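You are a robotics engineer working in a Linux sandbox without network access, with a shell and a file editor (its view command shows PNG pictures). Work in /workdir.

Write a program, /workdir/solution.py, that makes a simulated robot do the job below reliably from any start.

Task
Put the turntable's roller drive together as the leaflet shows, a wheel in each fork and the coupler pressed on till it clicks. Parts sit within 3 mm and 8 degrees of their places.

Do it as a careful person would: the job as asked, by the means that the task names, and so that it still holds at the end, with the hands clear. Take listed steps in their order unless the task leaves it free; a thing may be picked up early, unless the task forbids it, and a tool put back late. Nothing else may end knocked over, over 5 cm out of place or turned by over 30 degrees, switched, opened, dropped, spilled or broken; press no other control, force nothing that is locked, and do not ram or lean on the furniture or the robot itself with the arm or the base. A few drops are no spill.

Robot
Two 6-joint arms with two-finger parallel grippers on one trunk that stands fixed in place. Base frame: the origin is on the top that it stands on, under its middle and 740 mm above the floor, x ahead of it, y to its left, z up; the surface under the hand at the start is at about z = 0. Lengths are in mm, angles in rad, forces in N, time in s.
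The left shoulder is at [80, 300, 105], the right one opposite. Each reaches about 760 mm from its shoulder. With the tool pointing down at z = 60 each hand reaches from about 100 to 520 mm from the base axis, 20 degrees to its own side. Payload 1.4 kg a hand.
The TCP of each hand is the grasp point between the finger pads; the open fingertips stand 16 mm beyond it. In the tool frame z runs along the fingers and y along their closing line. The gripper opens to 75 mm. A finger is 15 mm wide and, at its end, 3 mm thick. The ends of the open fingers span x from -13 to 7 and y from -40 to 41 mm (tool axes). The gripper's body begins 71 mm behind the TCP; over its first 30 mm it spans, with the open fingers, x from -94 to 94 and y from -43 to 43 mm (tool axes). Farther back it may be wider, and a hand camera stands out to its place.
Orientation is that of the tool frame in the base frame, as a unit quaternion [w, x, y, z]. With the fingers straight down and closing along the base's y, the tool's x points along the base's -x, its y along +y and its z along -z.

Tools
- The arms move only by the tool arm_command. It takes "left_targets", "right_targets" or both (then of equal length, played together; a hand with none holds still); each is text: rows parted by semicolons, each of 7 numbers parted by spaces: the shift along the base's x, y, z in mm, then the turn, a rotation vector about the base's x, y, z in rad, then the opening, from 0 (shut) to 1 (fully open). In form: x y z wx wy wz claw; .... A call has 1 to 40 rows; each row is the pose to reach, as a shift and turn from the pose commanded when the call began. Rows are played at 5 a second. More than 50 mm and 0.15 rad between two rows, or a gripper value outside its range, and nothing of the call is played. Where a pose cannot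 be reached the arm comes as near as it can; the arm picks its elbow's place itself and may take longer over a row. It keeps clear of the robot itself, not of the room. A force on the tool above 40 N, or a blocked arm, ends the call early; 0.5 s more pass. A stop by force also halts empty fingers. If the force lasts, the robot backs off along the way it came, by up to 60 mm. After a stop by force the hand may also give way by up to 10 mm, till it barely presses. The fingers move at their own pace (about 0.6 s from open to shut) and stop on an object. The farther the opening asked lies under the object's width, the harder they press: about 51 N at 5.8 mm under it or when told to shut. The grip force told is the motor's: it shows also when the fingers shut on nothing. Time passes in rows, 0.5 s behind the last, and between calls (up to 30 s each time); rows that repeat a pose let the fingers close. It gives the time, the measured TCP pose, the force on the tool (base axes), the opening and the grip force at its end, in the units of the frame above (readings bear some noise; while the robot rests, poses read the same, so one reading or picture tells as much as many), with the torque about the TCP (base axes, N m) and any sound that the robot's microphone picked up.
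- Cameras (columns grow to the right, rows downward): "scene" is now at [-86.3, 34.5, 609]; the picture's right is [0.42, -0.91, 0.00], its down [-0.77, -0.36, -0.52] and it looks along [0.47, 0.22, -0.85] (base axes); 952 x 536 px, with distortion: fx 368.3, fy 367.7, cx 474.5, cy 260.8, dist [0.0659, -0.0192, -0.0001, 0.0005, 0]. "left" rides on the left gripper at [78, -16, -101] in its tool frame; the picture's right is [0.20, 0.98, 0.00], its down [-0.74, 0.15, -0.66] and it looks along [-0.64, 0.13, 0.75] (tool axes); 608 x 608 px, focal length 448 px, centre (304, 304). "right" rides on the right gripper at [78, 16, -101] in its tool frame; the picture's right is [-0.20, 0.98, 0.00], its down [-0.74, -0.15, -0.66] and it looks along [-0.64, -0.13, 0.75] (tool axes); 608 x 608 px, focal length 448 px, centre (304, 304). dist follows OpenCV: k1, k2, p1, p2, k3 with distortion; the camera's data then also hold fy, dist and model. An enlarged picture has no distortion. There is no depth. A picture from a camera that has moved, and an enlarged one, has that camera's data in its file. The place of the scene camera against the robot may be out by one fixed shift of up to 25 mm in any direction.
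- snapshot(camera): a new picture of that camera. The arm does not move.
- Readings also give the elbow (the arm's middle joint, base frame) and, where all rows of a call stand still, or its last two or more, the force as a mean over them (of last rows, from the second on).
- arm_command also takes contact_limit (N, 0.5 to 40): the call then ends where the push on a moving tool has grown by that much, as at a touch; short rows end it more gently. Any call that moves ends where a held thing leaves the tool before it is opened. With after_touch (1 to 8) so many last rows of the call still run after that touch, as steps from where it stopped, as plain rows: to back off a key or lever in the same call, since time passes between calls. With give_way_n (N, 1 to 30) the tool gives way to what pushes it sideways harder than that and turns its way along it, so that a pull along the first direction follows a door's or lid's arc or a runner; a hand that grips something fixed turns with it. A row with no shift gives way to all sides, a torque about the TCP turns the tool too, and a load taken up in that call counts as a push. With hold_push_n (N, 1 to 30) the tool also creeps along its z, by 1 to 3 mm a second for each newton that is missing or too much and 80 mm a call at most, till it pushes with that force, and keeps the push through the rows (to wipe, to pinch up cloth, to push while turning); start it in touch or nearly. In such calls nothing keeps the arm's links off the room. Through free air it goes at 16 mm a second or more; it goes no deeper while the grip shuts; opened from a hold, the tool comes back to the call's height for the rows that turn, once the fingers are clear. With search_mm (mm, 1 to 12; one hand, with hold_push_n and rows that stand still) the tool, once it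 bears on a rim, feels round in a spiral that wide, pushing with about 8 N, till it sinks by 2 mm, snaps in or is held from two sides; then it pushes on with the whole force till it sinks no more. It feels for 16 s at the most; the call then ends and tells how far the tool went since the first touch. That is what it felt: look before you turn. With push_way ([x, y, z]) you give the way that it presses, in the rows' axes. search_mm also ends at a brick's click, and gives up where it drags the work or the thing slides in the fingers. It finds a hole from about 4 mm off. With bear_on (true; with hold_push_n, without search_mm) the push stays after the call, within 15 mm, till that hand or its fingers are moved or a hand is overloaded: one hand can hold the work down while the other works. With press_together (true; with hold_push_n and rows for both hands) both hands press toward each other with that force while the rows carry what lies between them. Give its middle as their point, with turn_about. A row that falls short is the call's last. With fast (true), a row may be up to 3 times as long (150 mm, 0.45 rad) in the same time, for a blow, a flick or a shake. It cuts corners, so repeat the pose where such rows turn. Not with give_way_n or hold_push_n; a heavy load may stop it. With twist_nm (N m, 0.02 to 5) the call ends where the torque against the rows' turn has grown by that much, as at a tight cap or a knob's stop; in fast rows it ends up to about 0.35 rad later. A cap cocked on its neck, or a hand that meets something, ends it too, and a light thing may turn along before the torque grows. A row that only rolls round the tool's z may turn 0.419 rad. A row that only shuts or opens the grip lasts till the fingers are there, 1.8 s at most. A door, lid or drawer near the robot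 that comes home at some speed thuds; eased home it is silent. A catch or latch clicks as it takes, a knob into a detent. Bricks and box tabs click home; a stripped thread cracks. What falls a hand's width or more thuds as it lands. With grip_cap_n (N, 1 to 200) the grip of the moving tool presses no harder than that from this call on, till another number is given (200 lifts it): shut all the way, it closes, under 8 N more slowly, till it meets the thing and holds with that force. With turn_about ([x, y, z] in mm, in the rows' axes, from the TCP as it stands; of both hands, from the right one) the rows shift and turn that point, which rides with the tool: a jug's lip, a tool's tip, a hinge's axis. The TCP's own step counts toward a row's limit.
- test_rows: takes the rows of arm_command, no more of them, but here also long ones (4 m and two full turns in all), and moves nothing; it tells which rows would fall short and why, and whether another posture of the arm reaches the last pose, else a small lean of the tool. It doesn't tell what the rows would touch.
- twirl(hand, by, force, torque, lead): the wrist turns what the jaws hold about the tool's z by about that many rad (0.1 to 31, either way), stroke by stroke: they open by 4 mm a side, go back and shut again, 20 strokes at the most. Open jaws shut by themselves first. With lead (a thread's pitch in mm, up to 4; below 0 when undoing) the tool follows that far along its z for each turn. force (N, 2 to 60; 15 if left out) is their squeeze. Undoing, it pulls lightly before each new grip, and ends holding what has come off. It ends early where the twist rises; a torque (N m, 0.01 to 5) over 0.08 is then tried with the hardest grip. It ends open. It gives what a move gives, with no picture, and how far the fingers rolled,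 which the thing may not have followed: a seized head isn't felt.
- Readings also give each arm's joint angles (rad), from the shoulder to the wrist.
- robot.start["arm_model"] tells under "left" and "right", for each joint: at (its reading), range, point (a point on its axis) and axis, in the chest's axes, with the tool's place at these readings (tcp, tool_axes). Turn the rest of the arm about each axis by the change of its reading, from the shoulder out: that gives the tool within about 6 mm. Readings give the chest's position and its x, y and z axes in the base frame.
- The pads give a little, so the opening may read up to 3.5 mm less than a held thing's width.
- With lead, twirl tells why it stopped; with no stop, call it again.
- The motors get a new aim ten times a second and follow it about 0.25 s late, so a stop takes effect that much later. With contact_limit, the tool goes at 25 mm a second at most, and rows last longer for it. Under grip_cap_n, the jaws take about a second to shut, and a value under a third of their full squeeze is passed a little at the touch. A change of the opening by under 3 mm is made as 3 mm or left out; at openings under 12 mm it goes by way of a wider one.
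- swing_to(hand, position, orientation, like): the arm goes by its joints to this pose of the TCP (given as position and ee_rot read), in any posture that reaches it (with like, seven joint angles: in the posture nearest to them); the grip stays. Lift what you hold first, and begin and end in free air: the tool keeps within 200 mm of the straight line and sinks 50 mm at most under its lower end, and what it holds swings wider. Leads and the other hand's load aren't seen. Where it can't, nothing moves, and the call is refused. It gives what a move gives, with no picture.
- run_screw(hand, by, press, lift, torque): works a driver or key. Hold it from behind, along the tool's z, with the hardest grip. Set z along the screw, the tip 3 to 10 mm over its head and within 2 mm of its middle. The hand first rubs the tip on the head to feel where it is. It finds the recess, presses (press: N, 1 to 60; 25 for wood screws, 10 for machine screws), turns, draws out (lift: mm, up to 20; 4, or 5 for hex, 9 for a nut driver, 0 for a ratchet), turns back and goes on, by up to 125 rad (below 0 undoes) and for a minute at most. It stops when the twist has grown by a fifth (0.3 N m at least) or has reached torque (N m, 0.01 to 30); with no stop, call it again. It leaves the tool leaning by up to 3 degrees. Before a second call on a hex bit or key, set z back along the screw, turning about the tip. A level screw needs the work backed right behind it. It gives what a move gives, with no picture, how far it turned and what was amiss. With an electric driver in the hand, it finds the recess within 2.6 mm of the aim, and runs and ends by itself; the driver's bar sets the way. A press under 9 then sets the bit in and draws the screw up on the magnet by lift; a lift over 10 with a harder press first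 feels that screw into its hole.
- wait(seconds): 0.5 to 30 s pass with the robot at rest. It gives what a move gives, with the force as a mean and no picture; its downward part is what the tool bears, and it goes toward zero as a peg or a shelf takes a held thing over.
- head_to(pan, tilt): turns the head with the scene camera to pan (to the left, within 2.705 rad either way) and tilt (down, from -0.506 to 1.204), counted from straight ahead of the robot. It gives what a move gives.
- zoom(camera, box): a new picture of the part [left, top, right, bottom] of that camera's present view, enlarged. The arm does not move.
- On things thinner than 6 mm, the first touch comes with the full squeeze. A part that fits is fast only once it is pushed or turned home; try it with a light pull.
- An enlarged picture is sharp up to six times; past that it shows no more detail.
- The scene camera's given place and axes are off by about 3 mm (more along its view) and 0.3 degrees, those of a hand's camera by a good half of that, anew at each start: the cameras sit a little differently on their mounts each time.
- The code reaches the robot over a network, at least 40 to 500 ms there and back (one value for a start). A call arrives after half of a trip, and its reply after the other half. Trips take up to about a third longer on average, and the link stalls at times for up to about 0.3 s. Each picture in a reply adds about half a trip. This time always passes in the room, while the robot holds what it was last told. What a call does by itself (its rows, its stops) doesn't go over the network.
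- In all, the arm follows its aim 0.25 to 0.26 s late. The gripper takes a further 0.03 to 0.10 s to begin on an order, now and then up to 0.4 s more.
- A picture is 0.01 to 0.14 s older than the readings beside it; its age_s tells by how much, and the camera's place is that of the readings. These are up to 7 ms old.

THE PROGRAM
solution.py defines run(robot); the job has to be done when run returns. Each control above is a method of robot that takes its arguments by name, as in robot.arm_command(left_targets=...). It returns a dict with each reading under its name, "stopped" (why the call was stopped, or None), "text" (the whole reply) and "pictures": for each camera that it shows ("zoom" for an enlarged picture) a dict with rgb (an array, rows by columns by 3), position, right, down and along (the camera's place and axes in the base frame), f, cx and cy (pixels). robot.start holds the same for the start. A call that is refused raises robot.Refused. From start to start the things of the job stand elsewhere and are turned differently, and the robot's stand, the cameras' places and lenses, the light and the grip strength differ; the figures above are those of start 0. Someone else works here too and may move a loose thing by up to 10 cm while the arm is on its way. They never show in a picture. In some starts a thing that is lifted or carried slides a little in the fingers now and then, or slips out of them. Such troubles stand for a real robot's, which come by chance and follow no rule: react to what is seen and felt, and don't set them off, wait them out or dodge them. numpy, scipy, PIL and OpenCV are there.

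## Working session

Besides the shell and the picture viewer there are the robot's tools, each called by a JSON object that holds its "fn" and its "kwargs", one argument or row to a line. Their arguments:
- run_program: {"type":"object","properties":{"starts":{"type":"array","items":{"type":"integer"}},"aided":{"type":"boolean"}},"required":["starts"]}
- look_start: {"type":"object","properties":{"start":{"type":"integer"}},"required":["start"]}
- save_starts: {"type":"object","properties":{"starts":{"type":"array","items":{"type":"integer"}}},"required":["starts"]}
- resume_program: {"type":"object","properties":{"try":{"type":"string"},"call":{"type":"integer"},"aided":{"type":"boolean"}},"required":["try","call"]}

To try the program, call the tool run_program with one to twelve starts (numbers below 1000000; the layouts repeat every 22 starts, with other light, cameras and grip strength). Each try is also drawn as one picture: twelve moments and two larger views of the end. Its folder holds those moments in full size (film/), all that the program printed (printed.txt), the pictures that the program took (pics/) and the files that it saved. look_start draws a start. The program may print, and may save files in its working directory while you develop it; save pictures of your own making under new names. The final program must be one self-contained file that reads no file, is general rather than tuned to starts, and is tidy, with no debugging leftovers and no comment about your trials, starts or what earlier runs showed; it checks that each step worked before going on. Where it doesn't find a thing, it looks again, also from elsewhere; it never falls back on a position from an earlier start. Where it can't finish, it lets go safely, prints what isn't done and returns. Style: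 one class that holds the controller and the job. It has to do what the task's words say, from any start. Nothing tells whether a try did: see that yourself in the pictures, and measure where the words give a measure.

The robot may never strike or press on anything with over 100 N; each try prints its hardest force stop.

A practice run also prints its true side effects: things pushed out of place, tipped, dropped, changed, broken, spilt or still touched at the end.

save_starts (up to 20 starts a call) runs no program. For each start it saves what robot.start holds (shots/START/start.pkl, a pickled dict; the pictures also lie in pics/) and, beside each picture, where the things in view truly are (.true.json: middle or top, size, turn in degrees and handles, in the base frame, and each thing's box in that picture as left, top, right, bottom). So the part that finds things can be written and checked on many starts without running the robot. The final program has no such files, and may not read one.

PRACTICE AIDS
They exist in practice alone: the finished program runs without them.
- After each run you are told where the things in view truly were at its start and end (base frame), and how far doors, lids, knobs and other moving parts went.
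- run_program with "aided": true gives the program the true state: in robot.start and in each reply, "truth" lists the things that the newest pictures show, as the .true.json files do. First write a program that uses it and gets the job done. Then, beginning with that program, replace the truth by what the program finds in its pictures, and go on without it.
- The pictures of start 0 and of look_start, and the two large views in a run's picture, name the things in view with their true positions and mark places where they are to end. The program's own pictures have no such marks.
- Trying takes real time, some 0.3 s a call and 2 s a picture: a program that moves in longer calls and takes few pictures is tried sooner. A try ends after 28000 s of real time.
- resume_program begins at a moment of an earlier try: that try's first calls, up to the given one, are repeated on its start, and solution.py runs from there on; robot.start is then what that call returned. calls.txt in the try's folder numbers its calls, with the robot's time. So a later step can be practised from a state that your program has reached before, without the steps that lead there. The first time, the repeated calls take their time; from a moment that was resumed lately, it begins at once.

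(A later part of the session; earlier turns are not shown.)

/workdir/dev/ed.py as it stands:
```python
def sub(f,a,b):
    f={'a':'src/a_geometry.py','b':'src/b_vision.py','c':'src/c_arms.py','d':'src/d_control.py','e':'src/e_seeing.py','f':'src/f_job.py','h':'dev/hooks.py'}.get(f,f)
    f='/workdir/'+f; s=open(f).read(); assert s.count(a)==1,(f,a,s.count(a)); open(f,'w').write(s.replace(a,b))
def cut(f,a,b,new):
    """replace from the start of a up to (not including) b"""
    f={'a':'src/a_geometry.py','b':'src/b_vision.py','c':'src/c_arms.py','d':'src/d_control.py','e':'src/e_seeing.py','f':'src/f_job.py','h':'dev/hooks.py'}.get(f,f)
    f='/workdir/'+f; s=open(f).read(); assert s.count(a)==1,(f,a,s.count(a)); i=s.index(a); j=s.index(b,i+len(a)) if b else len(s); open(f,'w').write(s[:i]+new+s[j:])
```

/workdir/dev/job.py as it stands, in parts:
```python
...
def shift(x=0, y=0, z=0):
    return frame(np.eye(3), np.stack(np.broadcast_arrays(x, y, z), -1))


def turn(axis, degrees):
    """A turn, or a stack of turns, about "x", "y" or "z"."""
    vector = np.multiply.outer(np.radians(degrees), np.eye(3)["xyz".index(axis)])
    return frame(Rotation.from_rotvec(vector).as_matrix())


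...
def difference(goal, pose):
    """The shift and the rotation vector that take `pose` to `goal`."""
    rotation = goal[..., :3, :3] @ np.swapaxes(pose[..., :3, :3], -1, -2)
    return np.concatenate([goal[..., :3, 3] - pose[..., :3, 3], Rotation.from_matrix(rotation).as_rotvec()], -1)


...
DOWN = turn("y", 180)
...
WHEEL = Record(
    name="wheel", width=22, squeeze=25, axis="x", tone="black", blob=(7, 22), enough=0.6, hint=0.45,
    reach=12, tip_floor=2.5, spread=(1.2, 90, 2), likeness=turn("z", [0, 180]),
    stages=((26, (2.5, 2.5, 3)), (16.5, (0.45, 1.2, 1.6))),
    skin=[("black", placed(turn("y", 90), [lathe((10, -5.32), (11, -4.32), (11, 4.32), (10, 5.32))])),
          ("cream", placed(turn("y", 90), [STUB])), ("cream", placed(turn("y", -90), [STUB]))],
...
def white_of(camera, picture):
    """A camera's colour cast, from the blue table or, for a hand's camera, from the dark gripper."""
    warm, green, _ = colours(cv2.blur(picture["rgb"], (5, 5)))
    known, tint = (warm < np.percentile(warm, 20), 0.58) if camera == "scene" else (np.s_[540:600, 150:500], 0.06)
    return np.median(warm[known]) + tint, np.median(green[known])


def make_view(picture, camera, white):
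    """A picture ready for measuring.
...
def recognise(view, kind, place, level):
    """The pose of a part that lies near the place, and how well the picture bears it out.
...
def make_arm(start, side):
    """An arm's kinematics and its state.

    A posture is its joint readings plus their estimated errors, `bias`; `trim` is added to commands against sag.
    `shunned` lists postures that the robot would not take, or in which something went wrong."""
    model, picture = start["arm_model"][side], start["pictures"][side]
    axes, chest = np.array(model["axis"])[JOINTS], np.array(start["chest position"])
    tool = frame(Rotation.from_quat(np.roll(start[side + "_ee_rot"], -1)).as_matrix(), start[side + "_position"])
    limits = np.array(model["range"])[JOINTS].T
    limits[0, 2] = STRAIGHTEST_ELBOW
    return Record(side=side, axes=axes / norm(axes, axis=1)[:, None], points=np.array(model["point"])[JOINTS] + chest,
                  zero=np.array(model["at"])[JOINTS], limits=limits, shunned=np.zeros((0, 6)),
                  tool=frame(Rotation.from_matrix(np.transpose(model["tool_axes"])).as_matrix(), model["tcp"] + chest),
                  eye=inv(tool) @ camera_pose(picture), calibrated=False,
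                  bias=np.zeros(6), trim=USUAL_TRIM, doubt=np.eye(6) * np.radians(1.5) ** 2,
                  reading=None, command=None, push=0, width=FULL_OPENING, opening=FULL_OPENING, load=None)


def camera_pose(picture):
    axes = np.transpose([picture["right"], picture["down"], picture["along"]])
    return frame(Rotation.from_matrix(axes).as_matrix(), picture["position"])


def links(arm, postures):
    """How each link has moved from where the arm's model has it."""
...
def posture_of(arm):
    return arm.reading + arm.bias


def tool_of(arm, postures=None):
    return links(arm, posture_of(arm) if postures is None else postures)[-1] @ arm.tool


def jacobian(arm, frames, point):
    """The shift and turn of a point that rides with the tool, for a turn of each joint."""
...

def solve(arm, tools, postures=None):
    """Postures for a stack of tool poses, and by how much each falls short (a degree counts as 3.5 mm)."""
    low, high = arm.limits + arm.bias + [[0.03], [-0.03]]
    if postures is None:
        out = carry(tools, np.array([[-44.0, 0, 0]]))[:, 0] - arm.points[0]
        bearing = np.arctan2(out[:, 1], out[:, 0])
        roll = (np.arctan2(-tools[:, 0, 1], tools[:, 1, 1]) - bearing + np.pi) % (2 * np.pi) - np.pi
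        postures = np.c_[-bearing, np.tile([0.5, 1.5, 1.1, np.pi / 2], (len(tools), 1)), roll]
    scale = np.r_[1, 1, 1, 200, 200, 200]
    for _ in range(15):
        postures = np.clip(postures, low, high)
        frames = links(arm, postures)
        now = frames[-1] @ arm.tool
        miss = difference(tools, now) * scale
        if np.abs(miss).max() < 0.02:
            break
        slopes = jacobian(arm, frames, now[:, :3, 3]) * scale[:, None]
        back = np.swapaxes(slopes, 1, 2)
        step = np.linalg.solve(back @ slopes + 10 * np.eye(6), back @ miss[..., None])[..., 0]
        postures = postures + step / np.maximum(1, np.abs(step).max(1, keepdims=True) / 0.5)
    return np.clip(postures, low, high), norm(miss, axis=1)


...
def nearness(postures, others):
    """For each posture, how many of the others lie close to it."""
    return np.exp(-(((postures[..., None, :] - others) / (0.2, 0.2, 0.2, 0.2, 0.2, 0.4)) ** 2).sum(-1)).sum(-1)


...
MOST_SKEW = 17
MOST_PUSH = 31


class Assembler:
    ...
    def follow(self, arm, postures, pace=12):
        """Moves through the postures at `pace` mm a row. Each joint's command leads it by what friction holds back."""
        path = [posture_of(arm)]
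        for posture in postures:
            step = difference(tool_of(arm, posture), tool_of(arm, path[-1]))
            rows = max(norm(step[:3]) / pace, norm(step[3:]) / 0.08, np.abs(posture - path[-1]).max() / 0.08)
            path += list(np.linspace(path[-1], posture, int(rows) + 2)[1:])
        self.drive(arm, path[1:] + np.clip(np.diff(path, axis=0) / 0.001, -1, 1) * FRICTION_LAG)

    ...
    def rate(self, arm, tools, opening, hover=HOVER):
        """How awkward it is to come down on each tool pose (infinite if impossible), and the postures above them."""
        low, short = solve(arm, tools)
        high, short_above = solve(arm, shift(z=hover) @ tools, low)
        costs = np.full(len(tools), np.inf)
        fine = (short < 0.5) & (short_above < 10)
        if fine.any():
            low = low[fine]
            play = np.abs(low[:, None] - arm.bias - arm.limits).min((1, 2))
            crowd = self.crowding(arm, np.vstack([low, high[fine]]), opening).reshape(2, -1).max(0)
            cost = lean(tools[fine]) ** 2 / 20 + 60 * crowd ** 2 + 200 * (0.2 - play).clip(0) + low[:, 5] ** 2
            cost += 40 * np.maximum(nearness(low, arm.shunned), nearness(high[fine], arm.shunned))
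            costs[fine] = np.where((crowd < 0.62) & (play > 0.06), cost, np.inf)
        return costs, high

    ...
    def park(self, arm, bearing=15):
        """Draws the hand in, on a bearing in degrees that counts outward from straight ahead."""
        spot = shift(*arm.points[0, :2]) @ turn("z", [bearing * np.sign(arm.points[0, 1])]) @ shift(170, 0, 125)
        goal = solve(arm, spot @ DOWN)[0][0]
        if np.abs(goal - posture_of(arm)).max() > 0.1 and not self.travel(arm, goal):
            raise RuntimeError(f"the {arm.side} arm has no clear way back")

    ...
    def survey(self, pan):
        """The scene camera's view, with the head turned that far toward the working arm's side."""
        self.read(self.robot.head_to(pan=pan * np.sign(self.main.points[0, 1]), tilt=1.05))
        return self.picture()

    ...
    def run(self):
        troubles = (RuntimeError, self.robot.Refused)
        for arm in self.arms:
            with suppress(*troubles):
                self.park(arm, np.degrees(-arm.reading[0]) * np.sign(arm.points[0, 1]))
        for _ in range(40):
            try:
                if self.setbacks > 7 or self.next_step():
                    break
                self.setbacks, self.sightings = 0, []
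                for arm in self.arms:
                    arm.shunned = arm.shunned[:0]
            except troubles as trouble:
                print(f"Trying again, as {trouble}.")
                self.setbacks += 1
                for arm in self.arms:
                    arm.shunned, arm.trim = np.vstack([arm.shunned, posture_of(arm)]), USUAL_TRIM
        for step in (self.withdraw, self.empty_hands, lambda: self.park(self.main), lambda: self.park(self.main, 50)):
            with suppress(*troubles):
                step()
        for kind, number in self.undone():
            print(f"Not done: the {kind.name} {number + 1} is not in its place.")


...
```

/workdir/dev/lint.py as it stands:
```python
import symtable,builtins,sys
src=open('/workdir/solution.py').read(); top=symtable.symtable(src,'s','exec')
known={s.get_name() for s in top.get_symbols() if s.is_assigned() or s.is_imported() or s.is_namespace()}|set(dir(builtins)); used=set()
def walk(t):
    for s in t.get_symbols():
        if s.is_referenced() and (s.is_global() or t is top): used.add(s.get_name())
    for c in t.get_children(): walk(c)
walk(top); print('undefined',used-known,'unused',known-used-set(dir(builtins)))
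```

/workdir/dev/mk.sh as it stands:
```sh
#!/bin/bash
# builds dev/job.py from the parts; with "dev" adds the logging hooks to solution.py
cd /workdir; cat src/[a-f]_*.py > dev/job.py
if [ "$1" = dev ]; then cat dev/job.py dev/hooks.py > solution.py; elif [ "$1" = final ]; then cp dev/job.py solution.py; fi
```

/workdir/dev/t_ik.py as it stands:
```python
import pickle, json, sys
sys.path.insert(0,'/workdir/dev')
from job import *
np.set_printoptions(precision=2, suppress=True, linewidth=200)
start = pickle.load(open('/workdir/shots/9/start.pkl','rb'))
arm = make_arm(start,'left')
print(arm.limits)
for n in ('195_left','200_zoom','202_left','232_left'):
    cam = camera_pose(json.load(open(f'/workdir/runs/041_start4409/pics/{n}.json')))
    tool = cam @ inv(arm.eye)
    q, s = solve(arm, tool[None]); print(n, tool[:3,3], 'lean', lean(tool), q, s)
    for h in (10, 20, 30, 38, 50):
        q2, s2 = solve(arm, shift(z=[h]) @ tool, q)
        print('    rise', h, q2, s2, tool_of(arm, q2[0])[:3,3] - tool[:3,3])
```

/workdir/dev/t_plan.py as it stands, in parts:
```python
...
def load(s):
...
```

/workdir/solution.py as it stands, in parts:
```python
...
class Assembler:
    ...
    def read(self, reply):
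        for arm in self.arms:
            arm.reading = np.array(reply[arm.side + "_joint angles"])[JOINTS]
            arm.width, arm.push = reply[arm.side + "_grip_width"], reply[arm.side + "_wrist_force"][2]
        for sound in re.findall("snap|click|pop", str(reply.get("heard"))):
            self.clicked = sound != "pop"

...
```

```bash
cd /workdir; . dev/env; cp dev/job.py dev/job_041.py; cp -r src dev/src_041; python - <<'E'
from ed import *
sub('c', """        slopes = jacobian(arm, frames, now[:, :3, 3]) * scale[:, None]
        back = np.swapaxes(slopes, 1, 2)
        step = np.linalg.solve(back @ slopes + 10 * np.eye(6), back @ miss[..., None])[..., 0]
        postures = postures + step / np.maximum(1, np.abs(step).max(1, keepdims=True) / 0.5)
    return np.clip(postures, low, high), norm(miss, axis=1)
""", """        slopes = jacobian(arm, frames, now[:, :3, 3]) * scale[:, None]
        postures = postures + joint_step(slopes, miss, low - postures, high - postures)
    return postures, norm(miss, axis=1)
""")
sub('c', """def solve(arm, tools, postures=None):
""", '''def joint_step(slopes, miss, least, most):
    """The joints' turns that best make up for a miss. Where one meets its bound, the others take over."""
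    step, free = np.zeros_like(miss), np.ones(miss.shape, bool)
    for _ in range(4):
        back = np.swapaxes(slopes * free[:, None], 1, 2)
        rest = miss[..., None] - slopes @ (step * ~free)[..., None]
        wish = np.linalg.solve(back @ np.swapaxes(back, 1, 2) + 10 * np.eye(6), back @ rest)[..., 0] + step * ~free
        step = np.clip(wish, least, most)
        free &= step == wish
    return step / np.maximum(1, np.abs(step).max(1, keepdims=True) / 0.5)


def solve(arm, tools, postures=None):
''')
E
dev/mk.sh; python dev/t_ik.py; cat > dev/t_ik2.py <<'E'
import pickle, time, sys
import numpy as np
import job, job_041 as old
from job import *
np.set_printoptions(precision=2, suppress=True, linewidth=200)
start = pickle.load(open('/workdir/shots/9/start.pkl','rb'))
rng = np.random.default_rng(0)
for side in ('left','right'):
    arm = make_arm(start, side); N = 20000
    r, b = rng.uniform(90, 620, N), rng.uniform(-130, 130, N)
    tools = shift(*arm.points[0,:2]) @ turn('z', b) @ shift(r, 0, rng.uniform(15, 140, N)) @ turn('z', rng.uniform(0,360,N)) @ turn('y', rng.uniform(0,48,N)*rng.random(N)) @ turn('z', rng.uniform(0,360,N)) @ DOWN
    t=time.time(); q0, s0 = old.solve(arm, tools); t0=time.time()-t; t=time.time(); q1, s1 = solve(arm, tools); t1=time.time()-t
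    print(side, 'reach old', (s0<.5).sum(), 'new', (s1<.5).sum(), 'lost', ((s0<.5)&(s1>=.5)).sum(), 'differ', (np.abs(q0-q1).max(1)[(s0<.5)&(s1<.5)]>.01).sum(), 'time', t0, t1)
    ok = s1 < .5
    for h in (20, 50):
      for name, f in (('old', old.solve), ('new', solve)):
        q2, s2 = f(arm, shift(z=h) @ tools[ok], q1[ok]); d = difference(tool_of(arm, q2), tools[ok])
        true = norm(difference(shift(z=h) @ tools[ok], tool_of(arm, q2)) * np.r_[1,1,1,200,200,200], axis=1)
        print('  ', h, name, 'dz pct', np.percentile(d[:,2], [0, .1, 1, 5, 100]), 'side max', norm(d[:,:2],axis=1).max().round(1), 'turn max', np.degrees(norm(d[:,3:],axis=1).max()).round(1), 'short<10', (s2<10).sum(), 'lie', np.abs(true-s2).max().round(1), 'jump', np.abs(q2-q1[ok]).max().round(2))
E
python dev/t_ik2.py
```

```text
[[-2.58 -1.54  0.3  -1.54  0.03 -2.06]
 [ 3.02  2.06  3.05  1.54  3.11  2.06]]
195_left [418.97 -57.7   76.63] lean 13.682121454610403 [[0.7  1.04 0.46 1.42 1.48 0.64]] [0.]
    rise 10 [[0.7  1.08 0.33 1.51 1.48 0.64]] [1.56] [-1.15  1.03 10.03]
    rise 20 [[0.7  1.07 0.33 1.51 1.48 0.64]] [4.07] [-1.03  0.75 18.56]
    rise 30 [[0.7  1.05 0.33 1.51 1.48 0.64]] [7.74] [-1.01  0.56 27.1 ]
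    rise 38 [[0.7  1.04 0.33 1.51 1.48 0.64]] [10.75] [-1.07  0.48 33.94]
    rise 50 [[0.7  1.01 0.33 1.51 1.47 0.65]] [15.3] [-1.3   0.48 44.19]
200_zoom [431.1  -58.91  78.94] lean 15.136112021059233 [[0.69 1.09 0.34 1.45 1.49 0.65]] [0.01]
    rise 10 [[0.69 1.07 0.33 1.51 1.49 0.66]] [11.52] [-7.82  6.98 12.03]
    rise 20 [[0.69 1.06 0.33 1.51 1.49 0.66]] [10.4] [-7.74  6.77 20.43]
    rise 30 [[0.69 1.04 0.33 1.51 1.49 0.66]] [10.74] [-7.76  6.64 28.84]
    rise 38 [[0.69 1.03 0.33 1.51 1.49 0.66]] [12.] [-7.85  6.61 35.57]
    rise 50 [[0.69 1.01 0.33 1.51 1.49 0.66]] [15.01] [-8.13  6.68 45.65]
202_left [428.57 -59.63  22.62] lean 10.708262828433536 [[0.69 1.21 0.34 1.43 1.47 0.64]] [0.01]
    rise 10 [[0.69 1.19 0.33 1.51 1.47 0.65]] [16.63] [-10.2    9.36  15.09]
    rise 20 [[0.69 1.17 0.33 1.51 1.47 0.65]] [13.88] [-9.46  8.53 23.31]
    rise 30 [[0.69 1.15 0.33 1.51 1.47 0.65]] [11.99] [-8.82  7.79 31.57]
    rise 38 [[0.69 1.14 0.33 1.51 1.47 0.65]] [11.39] [-8.38  7.26 38.22]
    rise 50 [[0.69 1.12 0.33 1.51 1.47 0.65]] [12.18] [-7.85  6.58 48.23]
232_left [425.66 -60.11  71.86] lean 17.001867263798744 [[0.66 1.11 0.36 1.45 1.37 0.64]] [0.01]
    rise 10 [[0.66 1.1  0.33 1.51 1.37 0.64]] [8.49] [-5.72  5.37 11.53]
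    rise 20 [[0.66 1.09 0.33 1.51 1.37 0.64]] [7.55] [-5.6   4.91 20.  ]
    rise 30 [[0.66 1.07 0.33 1.51 1.37 0.64]] [8.5] [-5.59  4.55 28.48]
    rise 38 [[0.66 1.05 0.33 1.51 1.37 0.65]] [10.3] [-5.66  4.33 35.28]
    rise 50 [[0.66 1.03 0.33 1.51 1.36 0.65]] [13.89] [-5.9   4.12 45.48]
left reach old 8909 new 8936 lost 0 differ 0 time 0.7213165760040283 1.2270643711090088
   20 old dz pct [-93.19  -8.31  14.95  19.16  31.25] side max 52.9 turn max 20.3 short<10 8370 lie 133.7 jump 0.35
   20 new dz pct [ 5.    8.09 11.75 17.49 34.74] side max 47.2 turn max 8.1 short<10 8802 lie 0.0 jump 0.32
   50 old dz pct [-120.26  -82.11    8.14   43.9    89.8 ] side max 114.5 turn max 26.9 short<10 6824 lie 184.1 jump 0.71
   50 new dz pct [ 9.97 16.33 25.22 35.42 60.74] side max 81.8 turn max 14.0 short<10 7422 lie 3.3 jump 0.57
right reach old 4146 new 4370 lost 44 differ 0 time 0.7319133281707764 1.2619926929473877
   20 old dz pct [-98.28 -27.75  13.81  18.92  29.88] side max 48.0 turn max 17.9 short<10 4117 lie 101.7 jump 0.35
   20 new dz pct [ 3.15  6.66 12.44 17.67 26.55] side max 29.7 turn max 6.1 short<10 4304 lie 0.0 jump 0.28
   50 old dz pct [-124.58  -98.54   16.78   43.01   82.47] side max 117.3 turn max 35.6 short<10 3320 lie 177.8 jump 0.73
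   50 new dz pct [ 8.87 16.02 25.49 34.68 61.65] side max 105.5 turn max 16.9 short<10 3606 lie 77.9 jump 0.64
```

```bash
cd /workdir; . dev/env; cat > dev/t_w.py <<'E'
import pickle, json
from job import *
from PIL import Image
np.set_printoptions(precision=2, suppress=True, linewidth=200)
R='/workdir/runs/041_start4409/pics/'
def pic(n):
    p=json.load(open(R+n+'.json')); p['rgb']=np.array(Image.open(R+n+'.png').convert('RGB')); return p
import glob
print(sorted(glob.glob(R+'00*')))
white=white_of('left', pic('000_left')) if glob.glob(R+'000_left.png') else white_of('left', pic('195_left'))
for n in ('196_zoom','200_zoom','233_zoom','238_zoom', '241_zoom'):
    p=pic(n); v=make_view(p,camera_pose(p),white)
    ray=v.camera[:3,:3] @ np.r_[(np.array([304,304])-v.middle)/v.focal,1]
    print(n, 'f', v.focal, 'middle', v.middle, 'ray', ray/norm(ray))
    for z in (10,):
        place=v.camera[:3,3]+ray*(z-v.camera[2,3])/ray[2]
        pose,s=recognise(v,WHEEL,place,0); print('   centre->', place, 'pose', pose[:3,3], 'axle', pose[:3,0], 'support %.2f'%s)
E
python dev/t_w.py
```

```text
['/workdir/runs/041_start4409/pics/000_left.json', '/workdir/runs/041_start4409/pics/000_left.png', '/workdir/runs/041_start4409/pics/000_right.json', '/workdir/runs/041_start4409/pics/000_right.png', '/workdir/runs/041_start4409/pics/000_scene.json', '/workdir/runs/041_start4409/pics/000_scene.png']
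196_zoom f 1680.6 middle [190.9 701.3] ray [ 0.55 -0.06 -0.84]
   centre-> [433.44 -59.03  10.  ] pose [422.86 -58.69  19.07] axle [ 1.   -0.06  0.  ] support 0.99
200_zoom f 2250.1 middle [  59.8 1125.1] ray [ 0.46 -0.05 -0.88]
   centre-> [422.62 -59.    10.  ] pose [426.99 -57.31  20.02] axle [ 1.   -0.06  0.  ] support 0.98
233_zoom f 1611.0 middle [210.  697.4] ray [ 0.48 -0.13 -0.87]
   centre-> [431.61 -67.96  10.  ] pose [424.23 -69.7   22.24] axle [ 0.99 -0.12  0.  ] support 0.99
238_zoom f 1512.6 middle [273.1 830.4] ray [ 0.66  0.18 -0.73]
   centre-> [433.67 -72.09  10.  ] pose [422.81 -72.31  18.98] axle [ 0.99 -0.12  0.  ] support 0.97
241_zoom f 2094.3 middle [ 224.  1114.9] ray [ 0.64  0.18 -0.74]
   centre-> [429.99 -70.2   10.  ] pose [421.86 -72.01  18.77] axle [ 0.99 -0.12  0.01] support 0.97
```

```bash
cd /workdir; . dev/env; cat > dev/t_ik3.py <<'E'
import pickle
from job import *
np.set_printoptions(precision=2, suppress=True, linewidth=200)
start = pickle.load(open('/workdir/shots/9/start.pkl','rb'))
for side in ('left','right'):
    arm = make_arm(start, side); print(side); print(np.c_[arm.axes, arm.points, arm.zero, arm.limits.T])
    for b in (-120,-90,-60,-30,0,30,60,90,120):
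        tools = shift(*arm.points[0,:2]) @ turn('z', b) @ shift(300, 0, 60) @ turn('z', np.arange(-120,121,30)) @ DOWN
        q, s = solve(arm, tools); print(b, s, q[4])
E
python dev/t_ik3.py
```

```text
left
[[  0.     0.    -1.    59.9  300.    64.1    0.01  -2.58   3.02]
 [  0.01   1.     0.    79.9  299.8  105.     0.44  -1.54   2.06]
 [  0.01   1.     0.   192.   298.9  344.     1.29   0.3    3.05]
 [  0.01   1.     0.   443.5  296.8  363.8    1.42  -1.54   1.54]
 [  1.    -0.01  -0.01 482.5  296.5  289.5    1.56   0.03   3.11]
 [  0.01   0.01   1.   442.8  296.4  254.5    0.01  -2.06   2.06]]
-120 [0. 0. 0. 0. 0. 0. 0. 0. 0.] [2.09 0.3  1.74 1.1  1.57 0.  ]
-90 [0. 0. 0. 0. 0. 0. 0. 0. 0.] [1.57 0.3  1.74 1.1  1.57 0.  ]
-60 [0. 0. 0. 0. 0. 0. 0. 0. 0.] [1.05 0.3  1.74 1.1  1.57 0.  ]
-30 [0. 0. 0. 0. 0. 0. 0. 0. 0.] [0.52 0.3  1.74 1.1  1.57 0.  ]
0 [0. 0. 0. 0. 0. 0. 0. 0. 0.] [0.   0.3  1.74 1.1  1.57 0.  ]
30 [0. 0. 0. 0. 0. 0. 0. 0. 0.] [-0.52  0.3   1.74  1.1   1.57  0.  ]
60 [0. 0. 0. 0. 0. 0. 0. 0. 0.] [-1.05  0.3   1.74  1.1   1.57  0.  ]
90 [0. 0. 0. 0. 0. 0. 0. 0. 0.] [-1.57  0.3   1.74  1.1   1.57  0.  ]
120 [0. 0. 0. 0. 0. 0. 0. 0. 0.] [-2.09  0.3   1.74  1.1   1.57  0.  ]
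right
[[   0.      0.      1.     59.9  -300.     64.1     0.01   -2.58    3.02]
 [  -0.01    1.      0.     79.9  -299.8   105.      0.45   -1.54    2.06]
 [  -0.01    1.      0.    195.9  -298.8   342.2     1.28    0.3     3.05]
 [  -0.01    1.      0.    447.4  -296.6   360.6     1.43   -1.54    1.54]
 [  -1.     -0.01    0.02  485.1  -296.3   285.7     1.56    0.03    3.11]
 [  -0.02    0.01   -1.    444.8  -296.3   251.4     0.01   -2.06    2.06]]
-120 [286.16 303.73 225.18 237.03 246.92 652.72 544.54 425.08 272.87] [ 2.99 -0.77  2.65  0.92  0.86 -0.54]
-90 [387.45 550.19 620.26 684.29   0.     0.     0.     0.     0.  ] [-1.57  0.3   1.74  1.1   1.57  0.  ]
-60 [304.77 533.85 471.29   0.     0.     0.     0.     0.     0.  ] [-1.05  0.3   1.74  1.1   1.57  0.  ]
-30 [302.62 474.77   0.     0.     0.     0.     0.     0.   341.36] [-0.52  0.3   1.74  1.1   1.57  0.  ]
0 [270.85   0.     0.     0.     0.     0.     0.   316.26 268.88] [0.   0.3  1.74 1.1  1.57 0.  ]
30 [  0.     0.     0.     0.     0.     0.    11.47 473.38 265.83] [0.52 0.3  1.74 1.1  1.57 0.  ]
60 [  0.     0.     0.     0.     0.   126.19 159.54 489.37 251.74] [1.05 0.3  1.74 1.1  1.57 0.  ]
90 [  0.     0.     0.     0.   500.25 582.98 454.45 501.93 446.64] [-2.55 -1.51  3.02  1.51  2.24 -2.03]
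120 [476.16 344.67 557.27 597.28 319.35 365.1  482.23 453.15 486.42] [-2.55 -1.14  2.88  0.67  2.53  0.18]
```

```bash
cd /workdir; . dev/env; python - <<'E'
from ed import *
sub('c', """        postures = np.c_[-bearing, np.tile([0.5, 1.5, 1.1, np.pi / 2], (len(tools), 1)), roll]
    scale = np.r_[1, 1, 1, 200, 200, 200]
    for _ in range(15):
        postures = np.clip(postures, low, high)
        frames = links(arm, postures)
        now = frames[-1] @ arm.tool
        miss = difference(tools, now) * scale
        if np.abs(miss).max() < 0.02:
            break
""", """        postures = np.c_[-bearing * arm.outward, np.tile([0.5, 1.5, 1.1, 1.57], (len(tools), 1)), roll * arm.outward]
    postures, scale = np.clip(postures, low, high), np.r_[1, 1, 1, 200, 200, 200]
    for count in range(15):
        frames = links(arm, postures)
        now = frames[-1] @ arm.tool
        miss = difference(tools, now) * scale
        if count == 14 or np.abs(miss).max() < 0.02:
            break
""")
sub('c', """                  eye=inv(tool) @ camera_pose(picture), calibrated=False,
""", """                  outward=1 if side == "left" else -1, eye=inv(tool) @ camera_pose(picture), calibrated=False,
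""")
sub('d', "[bearing * np.sign(arm.points[0, 1])]", "[bearing * arm.outward]")
sub('e', "pan * np.sign(self.main.points[0, 1])", "pan * self.main.outward")
sub('f', "np.degrees(-arm.reading[0]) * np.sign(arm.points[0, 1])", "np.degrees(-arm.reading[0])")
sub('d', "            cost += 40 * np.maximum(nearness(low, arm.shunned), nearness(high[fine], arm.shunned))\n",
 "            cost += 40 * np.maximum(nearness(low, arm.shunned), nearness(high[fine], arm.shunned))\n            cost += 2 * short_above[fine]\n")
E
dev/mk.sh; python dev/lint.py; python dev/t_ik2.py;  python dev/t_ik3.py | tail -9; grep -n "reading\[0\]\|\[:, 5\]\|, 5\]" src/*.py; python - <<'E'
import pickle, numpy as np
for s in range(22):
    st = pickle.load(open(f'/workdir/shots/{s}/start.pkl','rb')); print(s, st['left_joint angles'][0], np.round(st['left_position']), st['right_joint angles'][0], np.round(st['right_position']))
E
```

```text
undefined set() unused {'run'}
left reach old 8909 new 8936 lost 0 differ 0 time 0.7489907741546631 1.2082579135894775
   20 old dz pct [-93.19  -8.31  14.95  19.16  31.25] side max 52.9 turn max 20.3 short<10 8370 lie 133.7 jump 0.35
   20 new dz pct [ 5.    8.09 11.75 17.49 34.74] side max 47.2 turn max 8.1 short<10 8802 lie 0.0 jump 0.32
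   50 old dz pct [-120.26  -82.11    8.14   43.9    89.8 ] side max 114.5 turn max 26.9 short<10 6824 lie 184.1 jump 0.71
   50 new dz pct [ 9.97 16.33 25.22 35.42 60.74] side max 81.8 turn max 14.0 short<10 7422 lie 0.0 jump 0.57
right reach old 4146 new 8994 lost 4 differ 0 time 0.7332355976104736 1.283329725265503
   20 old dz pct [-111.18  -38.03   14.14   19.1    34.93] side max 48.0 turn max 18.3 short<10 8465 lie 138.4 jump 0.35
   20 new dz pct [ 3.15  7.22 12.49 17.76 27.44] side max 29.7 turn max 6.1 short<10 8864 lie 0.0 jump 0.29
   50 old dz pct [-124.58  -98.07   16.33   44.27   92.57] side max 117.3 turn max 35.6 short<10 6842 lie 177.8 jump 0.73
   50 new dz pct [ 8.87 17.32 25.87 35.73 61.65] side max 105.5 turn max 16.9 short<10 7462 lie 0.0 jump 0.64
-120 [0. 0. 0. 0. 0. 0. 0. 0. 0.] [-2.09  0.3   1.74  1.1   1.57  0.  ]
-90 [0. 0. 0. 0. 0. 0. 0. 0. 0.] [-1.57  0.3   1.74  1.1   1.57  0.  ]
-60 [0. 0. 0. 0. 0. 0. 0. 0. 0.] [-1.05  0.3   1.74  1.1   1.57  0.  ]
-30 [0. 0. 0. 0. 0. 0. 0. 0. 0.] [-0.52  0.3   1.74  1.1   1.57  0.  ]
0 [0. 0. 0. 0. 0. 0. 0. 0. 0.] [0.   0.3  1.74 1.1  1.57 0.  ]
30 [0. 0. 0. 0. 0. 0. 0. 0. 0.] [0.52 0.3  1.74 1.1  1.57 0.  ]
60 [0. 0. 0. 0. 0. 0. 0. 0. 0.] [1.05 0.3  1.74 1.1  1.57 0.  ]
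90 [0. 0. 0. 0. 0. 0. 0. 0. 0.] [1.57 0.3  1.74 1.1  1.57 0.  ]
120 [0. 0. 0. 0. 0. 0. 0. 0. 0.] [2.09 0.3  1.74 1.1  1.57 0.  ]
src/d_control.py:152:            cost = lean(tools[fine]) ** 2 / 20 + 60 * crowd ** 2 + 200 * (0.2 - play).clip(0) + low[:, 5] ** 2
src/d_control.py:171:        vias[1::3, 3, 5], vias[2::3, 2, 5] = vias[1::3, 2, 5], vias[2::3, 3, 5]
src/f_job.py:77:            best = self.visit(arm, tools, extra=costs + 2 * change[:, 5] + stay * (change.max(1) > 0.2))
src/f_job.py:324:                self.park(arm, np.degrees(-arm.reading[0]))
0 0.009 [397. 294. 114.] 0.009 [ 398. -295.  120.]
1 -1.084 [189. 631. 113.] 0.009 [ 400. -295.  121.]
2 0.009 [399. 296. 115.] -1.084 [ 190. -629.  117.]
3 0.009 [398. 295. 116.] 0.009 [ 398. -295.  121.]
4 0.009 [397. 295. 115.] 0.007 [ 399. -295.  120.]
5 0.009 [398. 295. 115.] 0.007 [ 398. -295.  121.]
6 0.206 [388. 221. 150.] 0.009 [ 399. -295.  121.]
7 0.009 [397. 295. 115.] 0.009 [ 400. -296.  120.]
8 0.009 [398. 294. 118.] 0.007 [ 396. -296.  123.]
9 0.009 [398. 295. 124.] 0.009 [ 398. -295.  122.]
10 0.215 [388. 217. 128.] -1.084 [ 189. -631.  118.]
11 0.009 [399. 295. 118.] 0.009 [ 396. -294.  129.]
12 0.009 [392. 296. 112.] 0.007 [ 399. -295.  128.]
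13 0.009 [399. 295. 117.] 0.009 [ 399. -295.  120.]
14 0.007 [398. 295. 116.] 0.009 [ 399. -295.  121.]
15 0.009 [398. 295. 115.] 0.009 [ 398. -295.  120.]
16 0.009 [398. 294. 115.] 0.009 [ 400. -295.  120.]
17 0.009 [399. 294. 118.] 0.009 [ 399. -295.  126.]
18 0.009 [397. 295. 129.] 0.009 [ 394. -295.  126.]
19 0.007 [397. 296. 115.] 0.007 [ 399. -295.  120.]
20 0.009 [398. 294. 116.] 0.009 [ 400. -295.  121.]
21 0.009 [396. 295. 123.] 0.009 [ 398. -295.  122.]
```

```bash
cd /workdir; . dev/env; python - <<'E'
from ed import *
sub('d', '''holds back."""
        path = [posture_of(arm)]
''', '''holds back."""
        if arm.command is not None and np.abs(arm.command - arm.reading).max() > 0.08:
            arm.command = None          # the arm is held up far from its command, so that rows start afresh
        path = [posture_of(arm)]
''')
sub('d', "MOST_PUSH = 31\n", "MOST_PUSH = 31\nMOST_SETBACKS = 11                  # in one step\n")
sub('f', "for _ in range(40):\n            try:\n                if self.setbacks > 7 or", "for _ in range(50):\n            try:\n                if self.setbacks > MOST_SETBACKS or")
E
dev/mk.sh dev; python dev/lint.py; grep -h " follow " runs/040_*/log.txt runs/039_*/log.txt | python -c "
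import sys,re,numpy as np
m=[np.abs(np.array(re.search(r'dq \[(.*?)\]',l)[1].split(),float)).max() for l in sys.stdin]; print(len(m), np.percentile(m,[50,90,99,100]))"; cat dev/sum.sh
```

```text
undefined set() unused {'run'}
#!/bin/bash
# sum.sh NNN : short summary of each try of that run
for d in /workdir/runs/$1_*; do echo "== $(basename $d)"; grep -E "TROUBLE|NOT ALLOWED|REFUSED|REPLY|SINKS.*False|PRESSED False|Error|END|set_down|pick right.*XXX" $d/log.txt | grep -v "heard: snap" | cut -c1-170; echo "   seated: $(grep -c SEATED $d/log.txt) looks: $(grep -c look_at $d/log.txt) eases: $(grep -c ' ease ' $d/log.txt) last: $(grep TRUTH $d/log.txt | tail -1 | cut -c1-200)"; doneTraceback (most recent call last):
  File "<string>", line 3, in <module>
    m=[np.abs(np.array(re.search(r'dq \[(.*?)\]',l)[1].split(),float)).max() for l in sys.stdin]; print(len(m), np.percentile(m,[50,90,99,100]))
                       ~~~~~~~~~~~~~~~~~~~~~~~~~~~~^^^
TypeError: 'NoneType' object is not subscriptable
```

```bash
cd /workdir; . dev/env; grep -h " follow " runs/03[0-9]_*/log.txt runs/040_*/log.txt | grep dq | python -c "
import sys,re,numpy as np
m=[np.abs(np.array(re.search(r'dq \[(.*?)\]',l)[1].split(),float)).max() for l in sys.stdin]; print(len(m), np.percentile(m,[50,90,99,99.9,100]))"; python -c "import ast;ast.parse(open('solution.py').read())"; grep -n "^FAKE_SLIP\|^DROPS_ON\|MOST_SETBACKS" solution.py
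```

```text
1873 [ 6.   12.   24.28 41.28 61.  ]
582:MOST_SETBACKS = 11                  # in one step
1315:                if self.setbacks > MOST_SETBACKS or self.next_step():
1342:DROPS_ON = 0
1451:FAKE_SLIP = 0
```

{"fn": "run_program", "kwargs": {
  "starts": [4409,4402,4406,4410,4401,4403,4404,4405,4407,4421,4417,4418],
  "aided": true
}}

```text
start 4409: the program ran to its end; ended at 406 s after 287 calls; force stops 0; side effects: none; picture: runs/042_start4409/film.png
truly, at the start (base frame, mm): turntable plinth middle [332.0, 201.0, 30.0], turned -97.0 degrees; roller guide middle [263.0, 525.0, 8.0], turned 59.0 degrees; turntable wheel middle [80.0, 146.0, 11.0], turned 11.0 degrees; turntable wheel middle [141.0, 8.0, 11.0], turned 12.0 degrees; turntable wheel middle [430.0, -50.0, 11.0], turned 177.0 degrees; drive coupler middle [105.0, 81.0, 9.0], turned -34.0 degrees; leaflet middle [587.0, 248.0, 133.0], turned -86.0 degrees; wheel rest middle [232.0, -85.0, 4.0], turned -90.0 degrees
truly, at the end (base frame, mm): turntable plinth middle [332.0, 201.0, 30.0], turned -97.0 degrees; roller guide middle [325.0, 217.0, 42.0], turned 23.0 degrees; turntable wheel middle [284.0, 138.0, 45.0], turned 53.0 degrees; turntable wheel middle [300.0, 275.0, 45.0], turned -68.0 degrees; turntable wheel middle [412.0, 192.0, 45.0], turned 173.0 degrees; drive coupler middle [332.0, 201.0, 60.0], turned 22.0 degrees; wheel rest middle [232.0, -85.0, 4.0], turned -90.0 degrees; leaflet middle [587.0, 248.0, 133.0], turned -86.0 degrees

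start 4402: the program crashed; ended at 132 s after 111 calls; force stops 0; side effects: tt wheel2 is still touched; picture: runs/042_start4402/film.png
truly, at the start (base frame, mm): turntable plinth middle [265.0, -218.0, 30.0], turned 73.0 degrees; roller guide middle [221.0, 85.0, 8.0], turned -140.0 degrees; turntable wheel middle [362.0, -496.0, 11.0], turned -20.0 degrees; turntable wheel middle [317.0, -509.0, 11.0], turned 63.0 degrees; turntable wheel middle [94.0, -538.0, 11.0], turned 124.0 degrees; wheel rest middle [232.0, -485.0, 4.0], turned -90.0 degrees; leaflet middle [575.0, -94.0, 133.0], turned -81.0 degrees
truly, at the end (base frame, mm): turntable plinth middle [265.0, -218.0, 30.0], turned 73.0 degrees; roller guide middle [254.0, -229.0, 42.0], turned 133.0 degrees; turntable wheel middle [362.0, -496.0, 11.0], turned -20.0 degrees; turntable wheel middle [317.0, -509.0, 11.0], turned 63.0 degrees; turntable wheel middle [342.0, -267.0, 86.0], turned -152.0 degrees; drive coupler middle [95.0, -428.0, 9.0], turned -171.0 degrees; wheel rest middle [232.0, -485.0, 4.0], turned -90.0 degrees; leaflet middle [575.0, -94.0, 133.0], turned -81.0 degrees
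Trying again, as the wheel slipped out of the fingers.
Traceback (most recent call last):
  File "solution.py", line 1469, in run
    try: job.run()
         ~~~~~~~^^
  File "solution.py", line 1315, in run
    if self.setbacks > MOST_SETBACKS or self.next_step():
                                        ~~~~~~~~~~~~~~^^
  File "solution.py", line 1301, in next_step
    self.fetch(kind, self.seats(kind, number))
    ~~~~~~~~~~^^^^^^^^^^^^^^^^^^^^^^^^^^^^^^^^
  File "solution.py", line 1393, in g
    try: r = f(self, *a, **k)
             ~^^^^^^^^^^^^^^^
  File "solution.py", line 1169, in fetch
    self.set_down(arm)
    ~~~~~~~~~~~~~^^^^^
  File "solution.py", line 1393, in g
    try: r = f(self, *a, **k)
             ~^^^^^^^^^^^^^^^
  File "solution.py", line 1148, in set_down
    goal = tools[self.visit(arm, tools, 40, costs.ravel())]
                 ~~~~~~~~~~^^^^^^^^^^^^^^^^^^^^^^^^^^^^^^^
  File "solution.py", line 1393, in g
    try: r = f(self, *a, **k)
             ~^^^^^^^^^^^^^^^
  File "solution.py", line 785, in visit
    costs, postures = self.rate(arm, tools, arm.width, hover)
                      ~~~~~~~~~^^^^^^^^^^^^^^^^^^^^^^^^^^^^^^
  File "solution.py", line 724, in rate
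    low, short = solve(arm, tools)
                 ~~~~~^^^^^^^^^^^^
  File "solution.py", line 519, in solve
    if count == 14 or np.abs(miss).max() < 0.02:
                      ~~~~~~~~~~~~~~~~^^
ValueError: zero-size array to reduction operation maximum which has no identity

start 4406: the program ran to its end; ended at 495 s after 296 calls; force stops 0; side effects: none; picture: runs/042_start4406/film.png
truly, at the start (base frame, mm): turntable plinth middle [319.0, -170.0, 30.0], turned -47.0 degrees; roller guide middle [200.0, 84.0, 8.0], turned -178.0 degrees; turntable wheel middle [555.0, -363.0, 11.0], turned -101.0 degrees; turntable wheel middle [399.0, -317.0, 11.0], turned -93.0 degrees; drive coupler middle [487.0, -280.0, 9.0], turned -109.0 degrees; wheel rest middle [507.0, -462.0, 4.0], turned -45.0 degrees; leaflet middle [609.0, -65.0, 133.0], turned -43.0 degrees
truly, at the end (base frame, mm): turntable plinth middle [319.0, -170.0, 30.0], turned -47.0 degrees; roller guide middle [323.0, -186.0, 42.0], turned -167.0 degrees; turntable wheel middle [243.0, -147.0, 45.0], turned 163.0 degrees; turntable wheel middle [377.0, -115.0, 45.0], turned 43.0 degrees; turntable wheel middle [337.0, -247.0, 45.0], turned 104.0 degrees; drive coupler middle [319.0, -170.0, 60.0], turned -47.0 degrees; wheel rest middle [507.0, -462.0, 4.0], turned -45.0 degrees

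start 4410: the program ran to its end; ended at 507 s after 432 calls; force stops 2, the hardest at 40 N; side effects: none; picture: runs/042_start4410/film.png
truly, at the start (base frame, mm): turntable plinth middle [302.0, -223.0, 30.0], turned 140.0 degrees; roller guide middle [183.0, 51.0, 8.0], turned 65.0 degrees; turntable wheel middle [588.0, -367.0, 11.0], turned 175.0 degrees; turntable wheel middle [436.0, -321.0, 11.0], turned 177.0 degrees; turntable wheel middle [417.0, -569.0, 11.0], turned 100.0 degrees; drive coupler middle [648.0, -404.0, 9.0], turned 73.0 degrees; leaflet middle [570.0, -93.0, 133.0], turned -54.0 degrees; wheel rest middle [507.0, -462.0, 4.0], turned -45.0 degrees
truly, at the end (base frame, mm): turntable plinth middle [302.0, -223.0, 30.0], turned 140.0 degrees; roller guide middle [312.0, -209.0, 42.0], turned -39.0 degrees; turntable wheel middle [223.0, -210.0, 45.0], turned -9.0 degrees; turntable wheel middle [352.0, -160.0, 45.0], turned -129.0 degrees; turntable wheel middle [331.0, -296.0, 45.0], turned 111.0 degrees; drive coupler middle [302.0, -223.0, 60.0], turned -160.0 degrees; wheel rest middle [507.0, -462.0, 4.0], turned -45.0 degrees
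Trying again, as the wheel slipped out of the fingers.
Trying again, as the right arm was stopped: stopped in row 3 (right hand): the force on the tool passed its limit at 40 N (the readings are from after the stop); the commanded pose is now the measured one.
Trying again, as the right arm was stopped: stopped in row 2 (right hand): the force on the tool passed its limit at 40 N (the readings are from after the stop); the commanded pose is now the measured one.

start 4401: the program ran to its end; ended at 406 s after 353 calls; force stops 0; side effects: none; picture: runs/042_start4401/film.png
truly, at the start (base frame, mm): turntable plinth middle [323.0, 360.0, 30.0], turned -80.0 degrees; roller guide middle [353.0, 619.0, 8.0], turned 25.0 degrees; turntable wheel middle [308.0, 21.0, 11.0], turned 44.0 degrees; turntable wheel middle [206.0, 163.0, 11.0], turned -41.0 degrees; drive coupler middle [394.0, 78.0, 9.0], turned 179.0 degrees; wheel rest middle [232.0, 15.0, 4.0], turned -90.0 degrees
truly, at the end (base frame, mm): turntable plinth middle [357.0, 275.0, 30.0], turned -81.0 degrees; roller guide middle [348.0, 289.0, 42.0], turned 37.0 degrees; turntable wheel middle [437.0, 286.0, 45.0], turned 7.0 degrees; turntable wheel middle [327.0, 203.0, 45.0], turned -113.0 degrees; turntable wheel middle [310.0, 340.0, 45.0], turned -53.0 degrees; drive coupler middle [357.0, 275.0, 60.0], turned 159.0 degrees; wheel rest middle [232.0, 15.0, 4.0], turned -90.0 degrees; leaflet middle [589.0, 344.0, 133.0], turned -89.0 degrees
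Trying again, as the plinth is not where it was seen.

start 4403: the program ran to its end; ended at 379 s after 281 calls; force stops 0; side effects: none; picture: runs/042_start4403/film.png
truly, at the start (base frame, mm): turntable plinth middle [315.0, 259.0, 30.0], turned -98.0 degrees; roller guide middle [247.0, 548.0, 8.0], turned 101.0 degrees; turntable wheel middle [88.0, 36.0, 11.0], turned 41.0 degrees; turntable wheel middle [373.0, -129.0, 11.0], turned -4.0 degrees; turntable wheel middle [255.0, 60.0, 11.0], turned -4.0 degrees; drive coupler middle [285.0, -46.0, 9.0], turned -101.0 degrees; leaflet middle [588.0, 300.0, 133.0], turned -90.0 degrees; wheel rest middle [232.0, -85.0, 4.0], turned -90.0 degrees
truly, at the end (base frame, mm): turntable plinth middle [315.0, 259.0, 30.0], turned -98.0 degrees; roller guide middle [309.0, 274.0, 42.0], turned 22.0 degrees; turntable wheel middle [266.0, 196.0, 45.0], turned 52.0 degrees; turntable wheel middle [394.0, 248.0, 45.0], turned -8.0 degrees; turntable wheel middle [285.0, 333.0, 45.0], turned -68.0 degrees; drive coupler middle [315.0, 259.0, 60.0], turned -98.0 degrees; wheel rest middle [232.0, -85.0, 4.0], turned -90.0 degrees; leaflet middle [588.0, 300.0, 133.0], turned -90.0 degrees

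start 4404: the program ran to its end; ended at 376 s after 301 calls; force stops 0; side effects: none; picture: runs/042_start4404/film.png
truly, at the start (base frame, mm): turntable plinth middle [295.0, 224.0, 30.0], turned -91.0 degrees; roller guide middle [124.0, 484.0, 8.0], turned 60.0 degrees; turntable wheel middle [103.0, 102.0, 11.0], turned 63.0 degrees; turntable wheel middle [164.0, 70.0, 11.0], turned 124.0 degrees; turntable wheel middle [435.0, 77.0, 11.0], turned -61.0 degrees; drive coupler middle [434.0, -180.0, 9.0], turned 116.0 degrees; leaflet middle [596.0, 154.0, 133.0], turned -89.0 degrees; wheel rest middle [232.0, -85.0, 4.0], turned -90.0 degrees
truly, at the end (base frame, mm): turntable plinth middle [295.0, 224.0, 30.0], turned -91.0 degrees; roller guide middle [311.0, 223.0, 42.0], turned -92.0 degrees; turntable wheel middle [375.0, 221.0, 45.0], turned 178.0 degrees; turntable wheel middle [256.0, 293.0, 45.0], turned 118.0 degrees; turntable wheel middle [253.0, 155.0, 45.0], turned -122.0 degrees; drive coupler middle [295.0, 224.0, 60.0], turned 149.0 degrees; wheel rest middle [232.0, -85.0, 4.0], turned -90.0 degrees

start 4405: the program ran to its end; ended at 371 s after 296 calls; force stops 0; side effects: none; picture: runs/042_start4405/film.png
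truly, at the start (base frame, mm): turntable plinth middle [278.0, 264.0, 30.0], turned 87.0 degrees; roller guide middle [264.0, 528.0, 8.0], turned -142.0 degrees; turntable wheel middle [281.0, -205.0, 11.0], turned 130.0 degrees; turntable wheel middle [149.0, 54.0, 11.0], turned 37.0 degrees; turntable wheel middle [329.0, 37.0, 11.0], turned 174.0 degrees; drive coupler middle [278.0, 67.0, 9.0], turned -93.0 degrees; leaflet middle [595.0, 199.0, 133.0], turned -91.0 degrees; wheel rest middle [232.0, -85.0, 4.0], turned -90.0 degrees
truly, at the end (base frame, mm): turntable plinth middle [278.0, 264.0, 30.0], turned 87.0 degrees; roller guide middle [295.0, 262.0, 42.0], turned -93.0 degrees; turntable wheel middle [359.0, 259.0, 45.0], turned 177.0 degrees; turntable wheel middle [242.0, 335.0, 45.0], turned -63.0 degrees; turntable wheel middle [235.0, 196.0, 45.0], turned -125.0 degrees; drive coupler middle [278.0, 264.0, 60.0], turned -94.0 degrees; wheel rest middle [232.0, -85.0, 4.0], turned -90.0 degrees

start 4407: the program ran to its end; ended at 392 s after 303 calls; force stops 0; side effects: none; picture: runs/042_start4407/film.png
truly, at the start (base frame, mm): turntable plinth middle [329.0, 248.0, 30.0], turned -78.0 degrees; roller guide middle [351.0, 542.0, 8.0], turned 4.0 degrees; turntable wheel middle [221.0, 79.0, 11.0], turned 59.0 degrees; turntable wheel middle [292.0, -165.0, 11.0], turned 35.0 degrees; turntable wheel middle [331.0, 82.0, 11.0], turned -20.0 degrees; drive coupler middle [331.0, -38.0, 9.0], turned -6.0 degrees; leaflet middle [600.0, 214.0, 133.0], turned -89.0 degrees; wheel rest middle [232.0, -85.0, 4.0], turned -90.0 degrees
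truly, at the end (base frame, mm): turntable plinth middle [329.0, 248.0, 30.0], turned -78.0 degrees; roller guide middle [345.0, 251.0, 42.0], turned -78.0 degrees; turntable wheel middle [304.0, 172.0, 45.0], turned 72.0 degrees; turntable wheel middle [275.0, 307.0, 45.0], turned 132.0 degrees; turntable wheel middle [407.0, 264.0, 45.0], turned 11.0 degrees; drive coupler middle [329.0, 248.0, 60.0], turned 42.0 degrees; wheel rest middle [232.0, -85.0, 4.0], turned -90.0 degrees
Trying again, as the roller guide is no longer where it was seen.

start 4421: the program ran to its end; ended at 414 s after 414 calls; force stops 0; side effects: none; picture: runs/042_start4421/film.png
truly, at the start (base frame, mm): turntable plinth middle [289.0, 331.0, 30.0], turned 92.0 degrees; roller guide middle [310.0, 643.0, 8.0], turned 97.0 degrees; turntable wheel middle [163.0, -15.0, 11.0], turned -128.0 degrees; turntable wheel middle [52.0, 158.0, 11.0], turned -38.0 degrees; turntable wheel middle [310.0, 166.0, 11.0], turned -76.0 degrees; drive coupler middle [136.0, 114.0, 9.0], turned 156.0 degrees; leaflet middle [554.0, 338.0, 133.0], turned -97.0 degrees; wheel rest middle [232.0, 15.0, 4.0], turned -90.0 degrees
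truly, at the end (base frame, mm): turntable plinth middle [289.0, 331.0, 30.0], turned 92.0 degrees; roller guide middle [282.0, 316.0, 42.0], turned 153.0 degrees; turntable wheel middle [369.0, 334.0, 45.0], turned 4.0 degrees; turntable wheel middle [252.0, 259.0, 45.0], turned -117.0 degrees; turntable wheel middle [246.0, 398.0, 45.0], turned 123.0 degrees; drive coupler middle [289.0, 331.0, 60.0], turned 153.0 degrees; wheel rest middle [232.0, 15.0, 4.0], turned -90.0 degrees; leaflet middle [554.0, 338.0, 133.0], turned -97.0 degrees
Trying again, as the left arm has no clear posture for its next step.

start 4417: the program ran to its end; ended at 464 s after 333 calls; force stops 0; side effects: none; picture: runs/042_start4417/film.png
truly, at the start (base frame, mm): turntable plinth middle [341.0, 122.0, 30.0], turned 88.0 degrees; roller guide middle [305.0, 420.0, 8.0], turned 79.0 degrees; turntable wheel middle [148.0, -137.0, 11.0], turned 109.0 degrees; turntable wheel middle [342.0, -150.0, 11.0], turned -173.0 degrees; turntable wheel middle [227.0, -321.0, 11.0], turned 21.0 degrees; drive coupler middle [79.0, -43.0, 9.0], turned 95.0 degrees; wheel rest middle [232.0, -185.0, 4.0], turned -90.0 degrees; leaflet middle [595.0, 122.0, 133.0], turned -87.0 degrees
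truly, at the end (base frame, mm): turntable plinth middle [341.0, 122.0, 30.0], turned 88.0 degrees; roller guide middle [332.0, 109.0, 42.0], turned 144.0 degrees; turntable wheel middle [309.0, 196.0, 45.0], turned 114.0 degrees; turntable wheel middle [421.0, 114.0, 45.0], turned 174.0 degrees; turntable wheel middle [295.0, 57.0, 45.0], turned 54.0 degrees; drive coupler middle [341.0, 122.0, 60.0], turned 28.0 degrees; wheel rest middle [232.0, -185.0, 4.0], turned -90.0 degrees
Trying again, as the wheel slipped out of the fingers.

start 4418: the program ran to its end; ended at 463 s after 331 calls; force stops 0; side effects: none; picture: runs/042_start4418/film.png
truly, at the start (base frame, mm): turntable plinth middle [263.0, 278.0, 30.0], turned -106.0 degrees; roller guide middle [161.0, 532.0, 8.0], turned -80.0 degrees; turntable wheel middle [354.0, 19.0, 11.0], turned 38.0 degrees; turntable wheel middle [36.0, 95.0, 11.0], turned 64.0 degrees; turntable wheel middle [326.0, 100.0, 11.0], turned 100.0 degrees; drive coupler middle [103.0, 55.0, 9.0], turned 110.0 degrees; leaflet middle [532.0, 319.0, 133.0], turned -86.0 degrees; wheel rest middle [182.0, -35.0, 4.0], turned -90.0 degrees
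truly, at the end (base frame, mm): turntable plinth middle [263.0, 278.0, 30.0], turned -106.0 degrees; roller guide middle [279.0, 273.0, 42.0], turned -108.0 degrees; turntable wheel middle [340.0, 253.0, 45.0], turned -18.0 degrees; turntable wheel middle [247.0, 356.0, 45.0], turned 102.0 degrees; turntable wheel middle [204.0, 224.0, 45.0], turned -138.0 degrees; drive coupler middle [263.0, 278.0, 60.0], turned 133.0 degrees; wheel rest middle [182.0, -35.0, 4.0], turned -90.0 degrees; leaflet middle [532.0, 319.0, 133.0], turned -86.0 degrees
```

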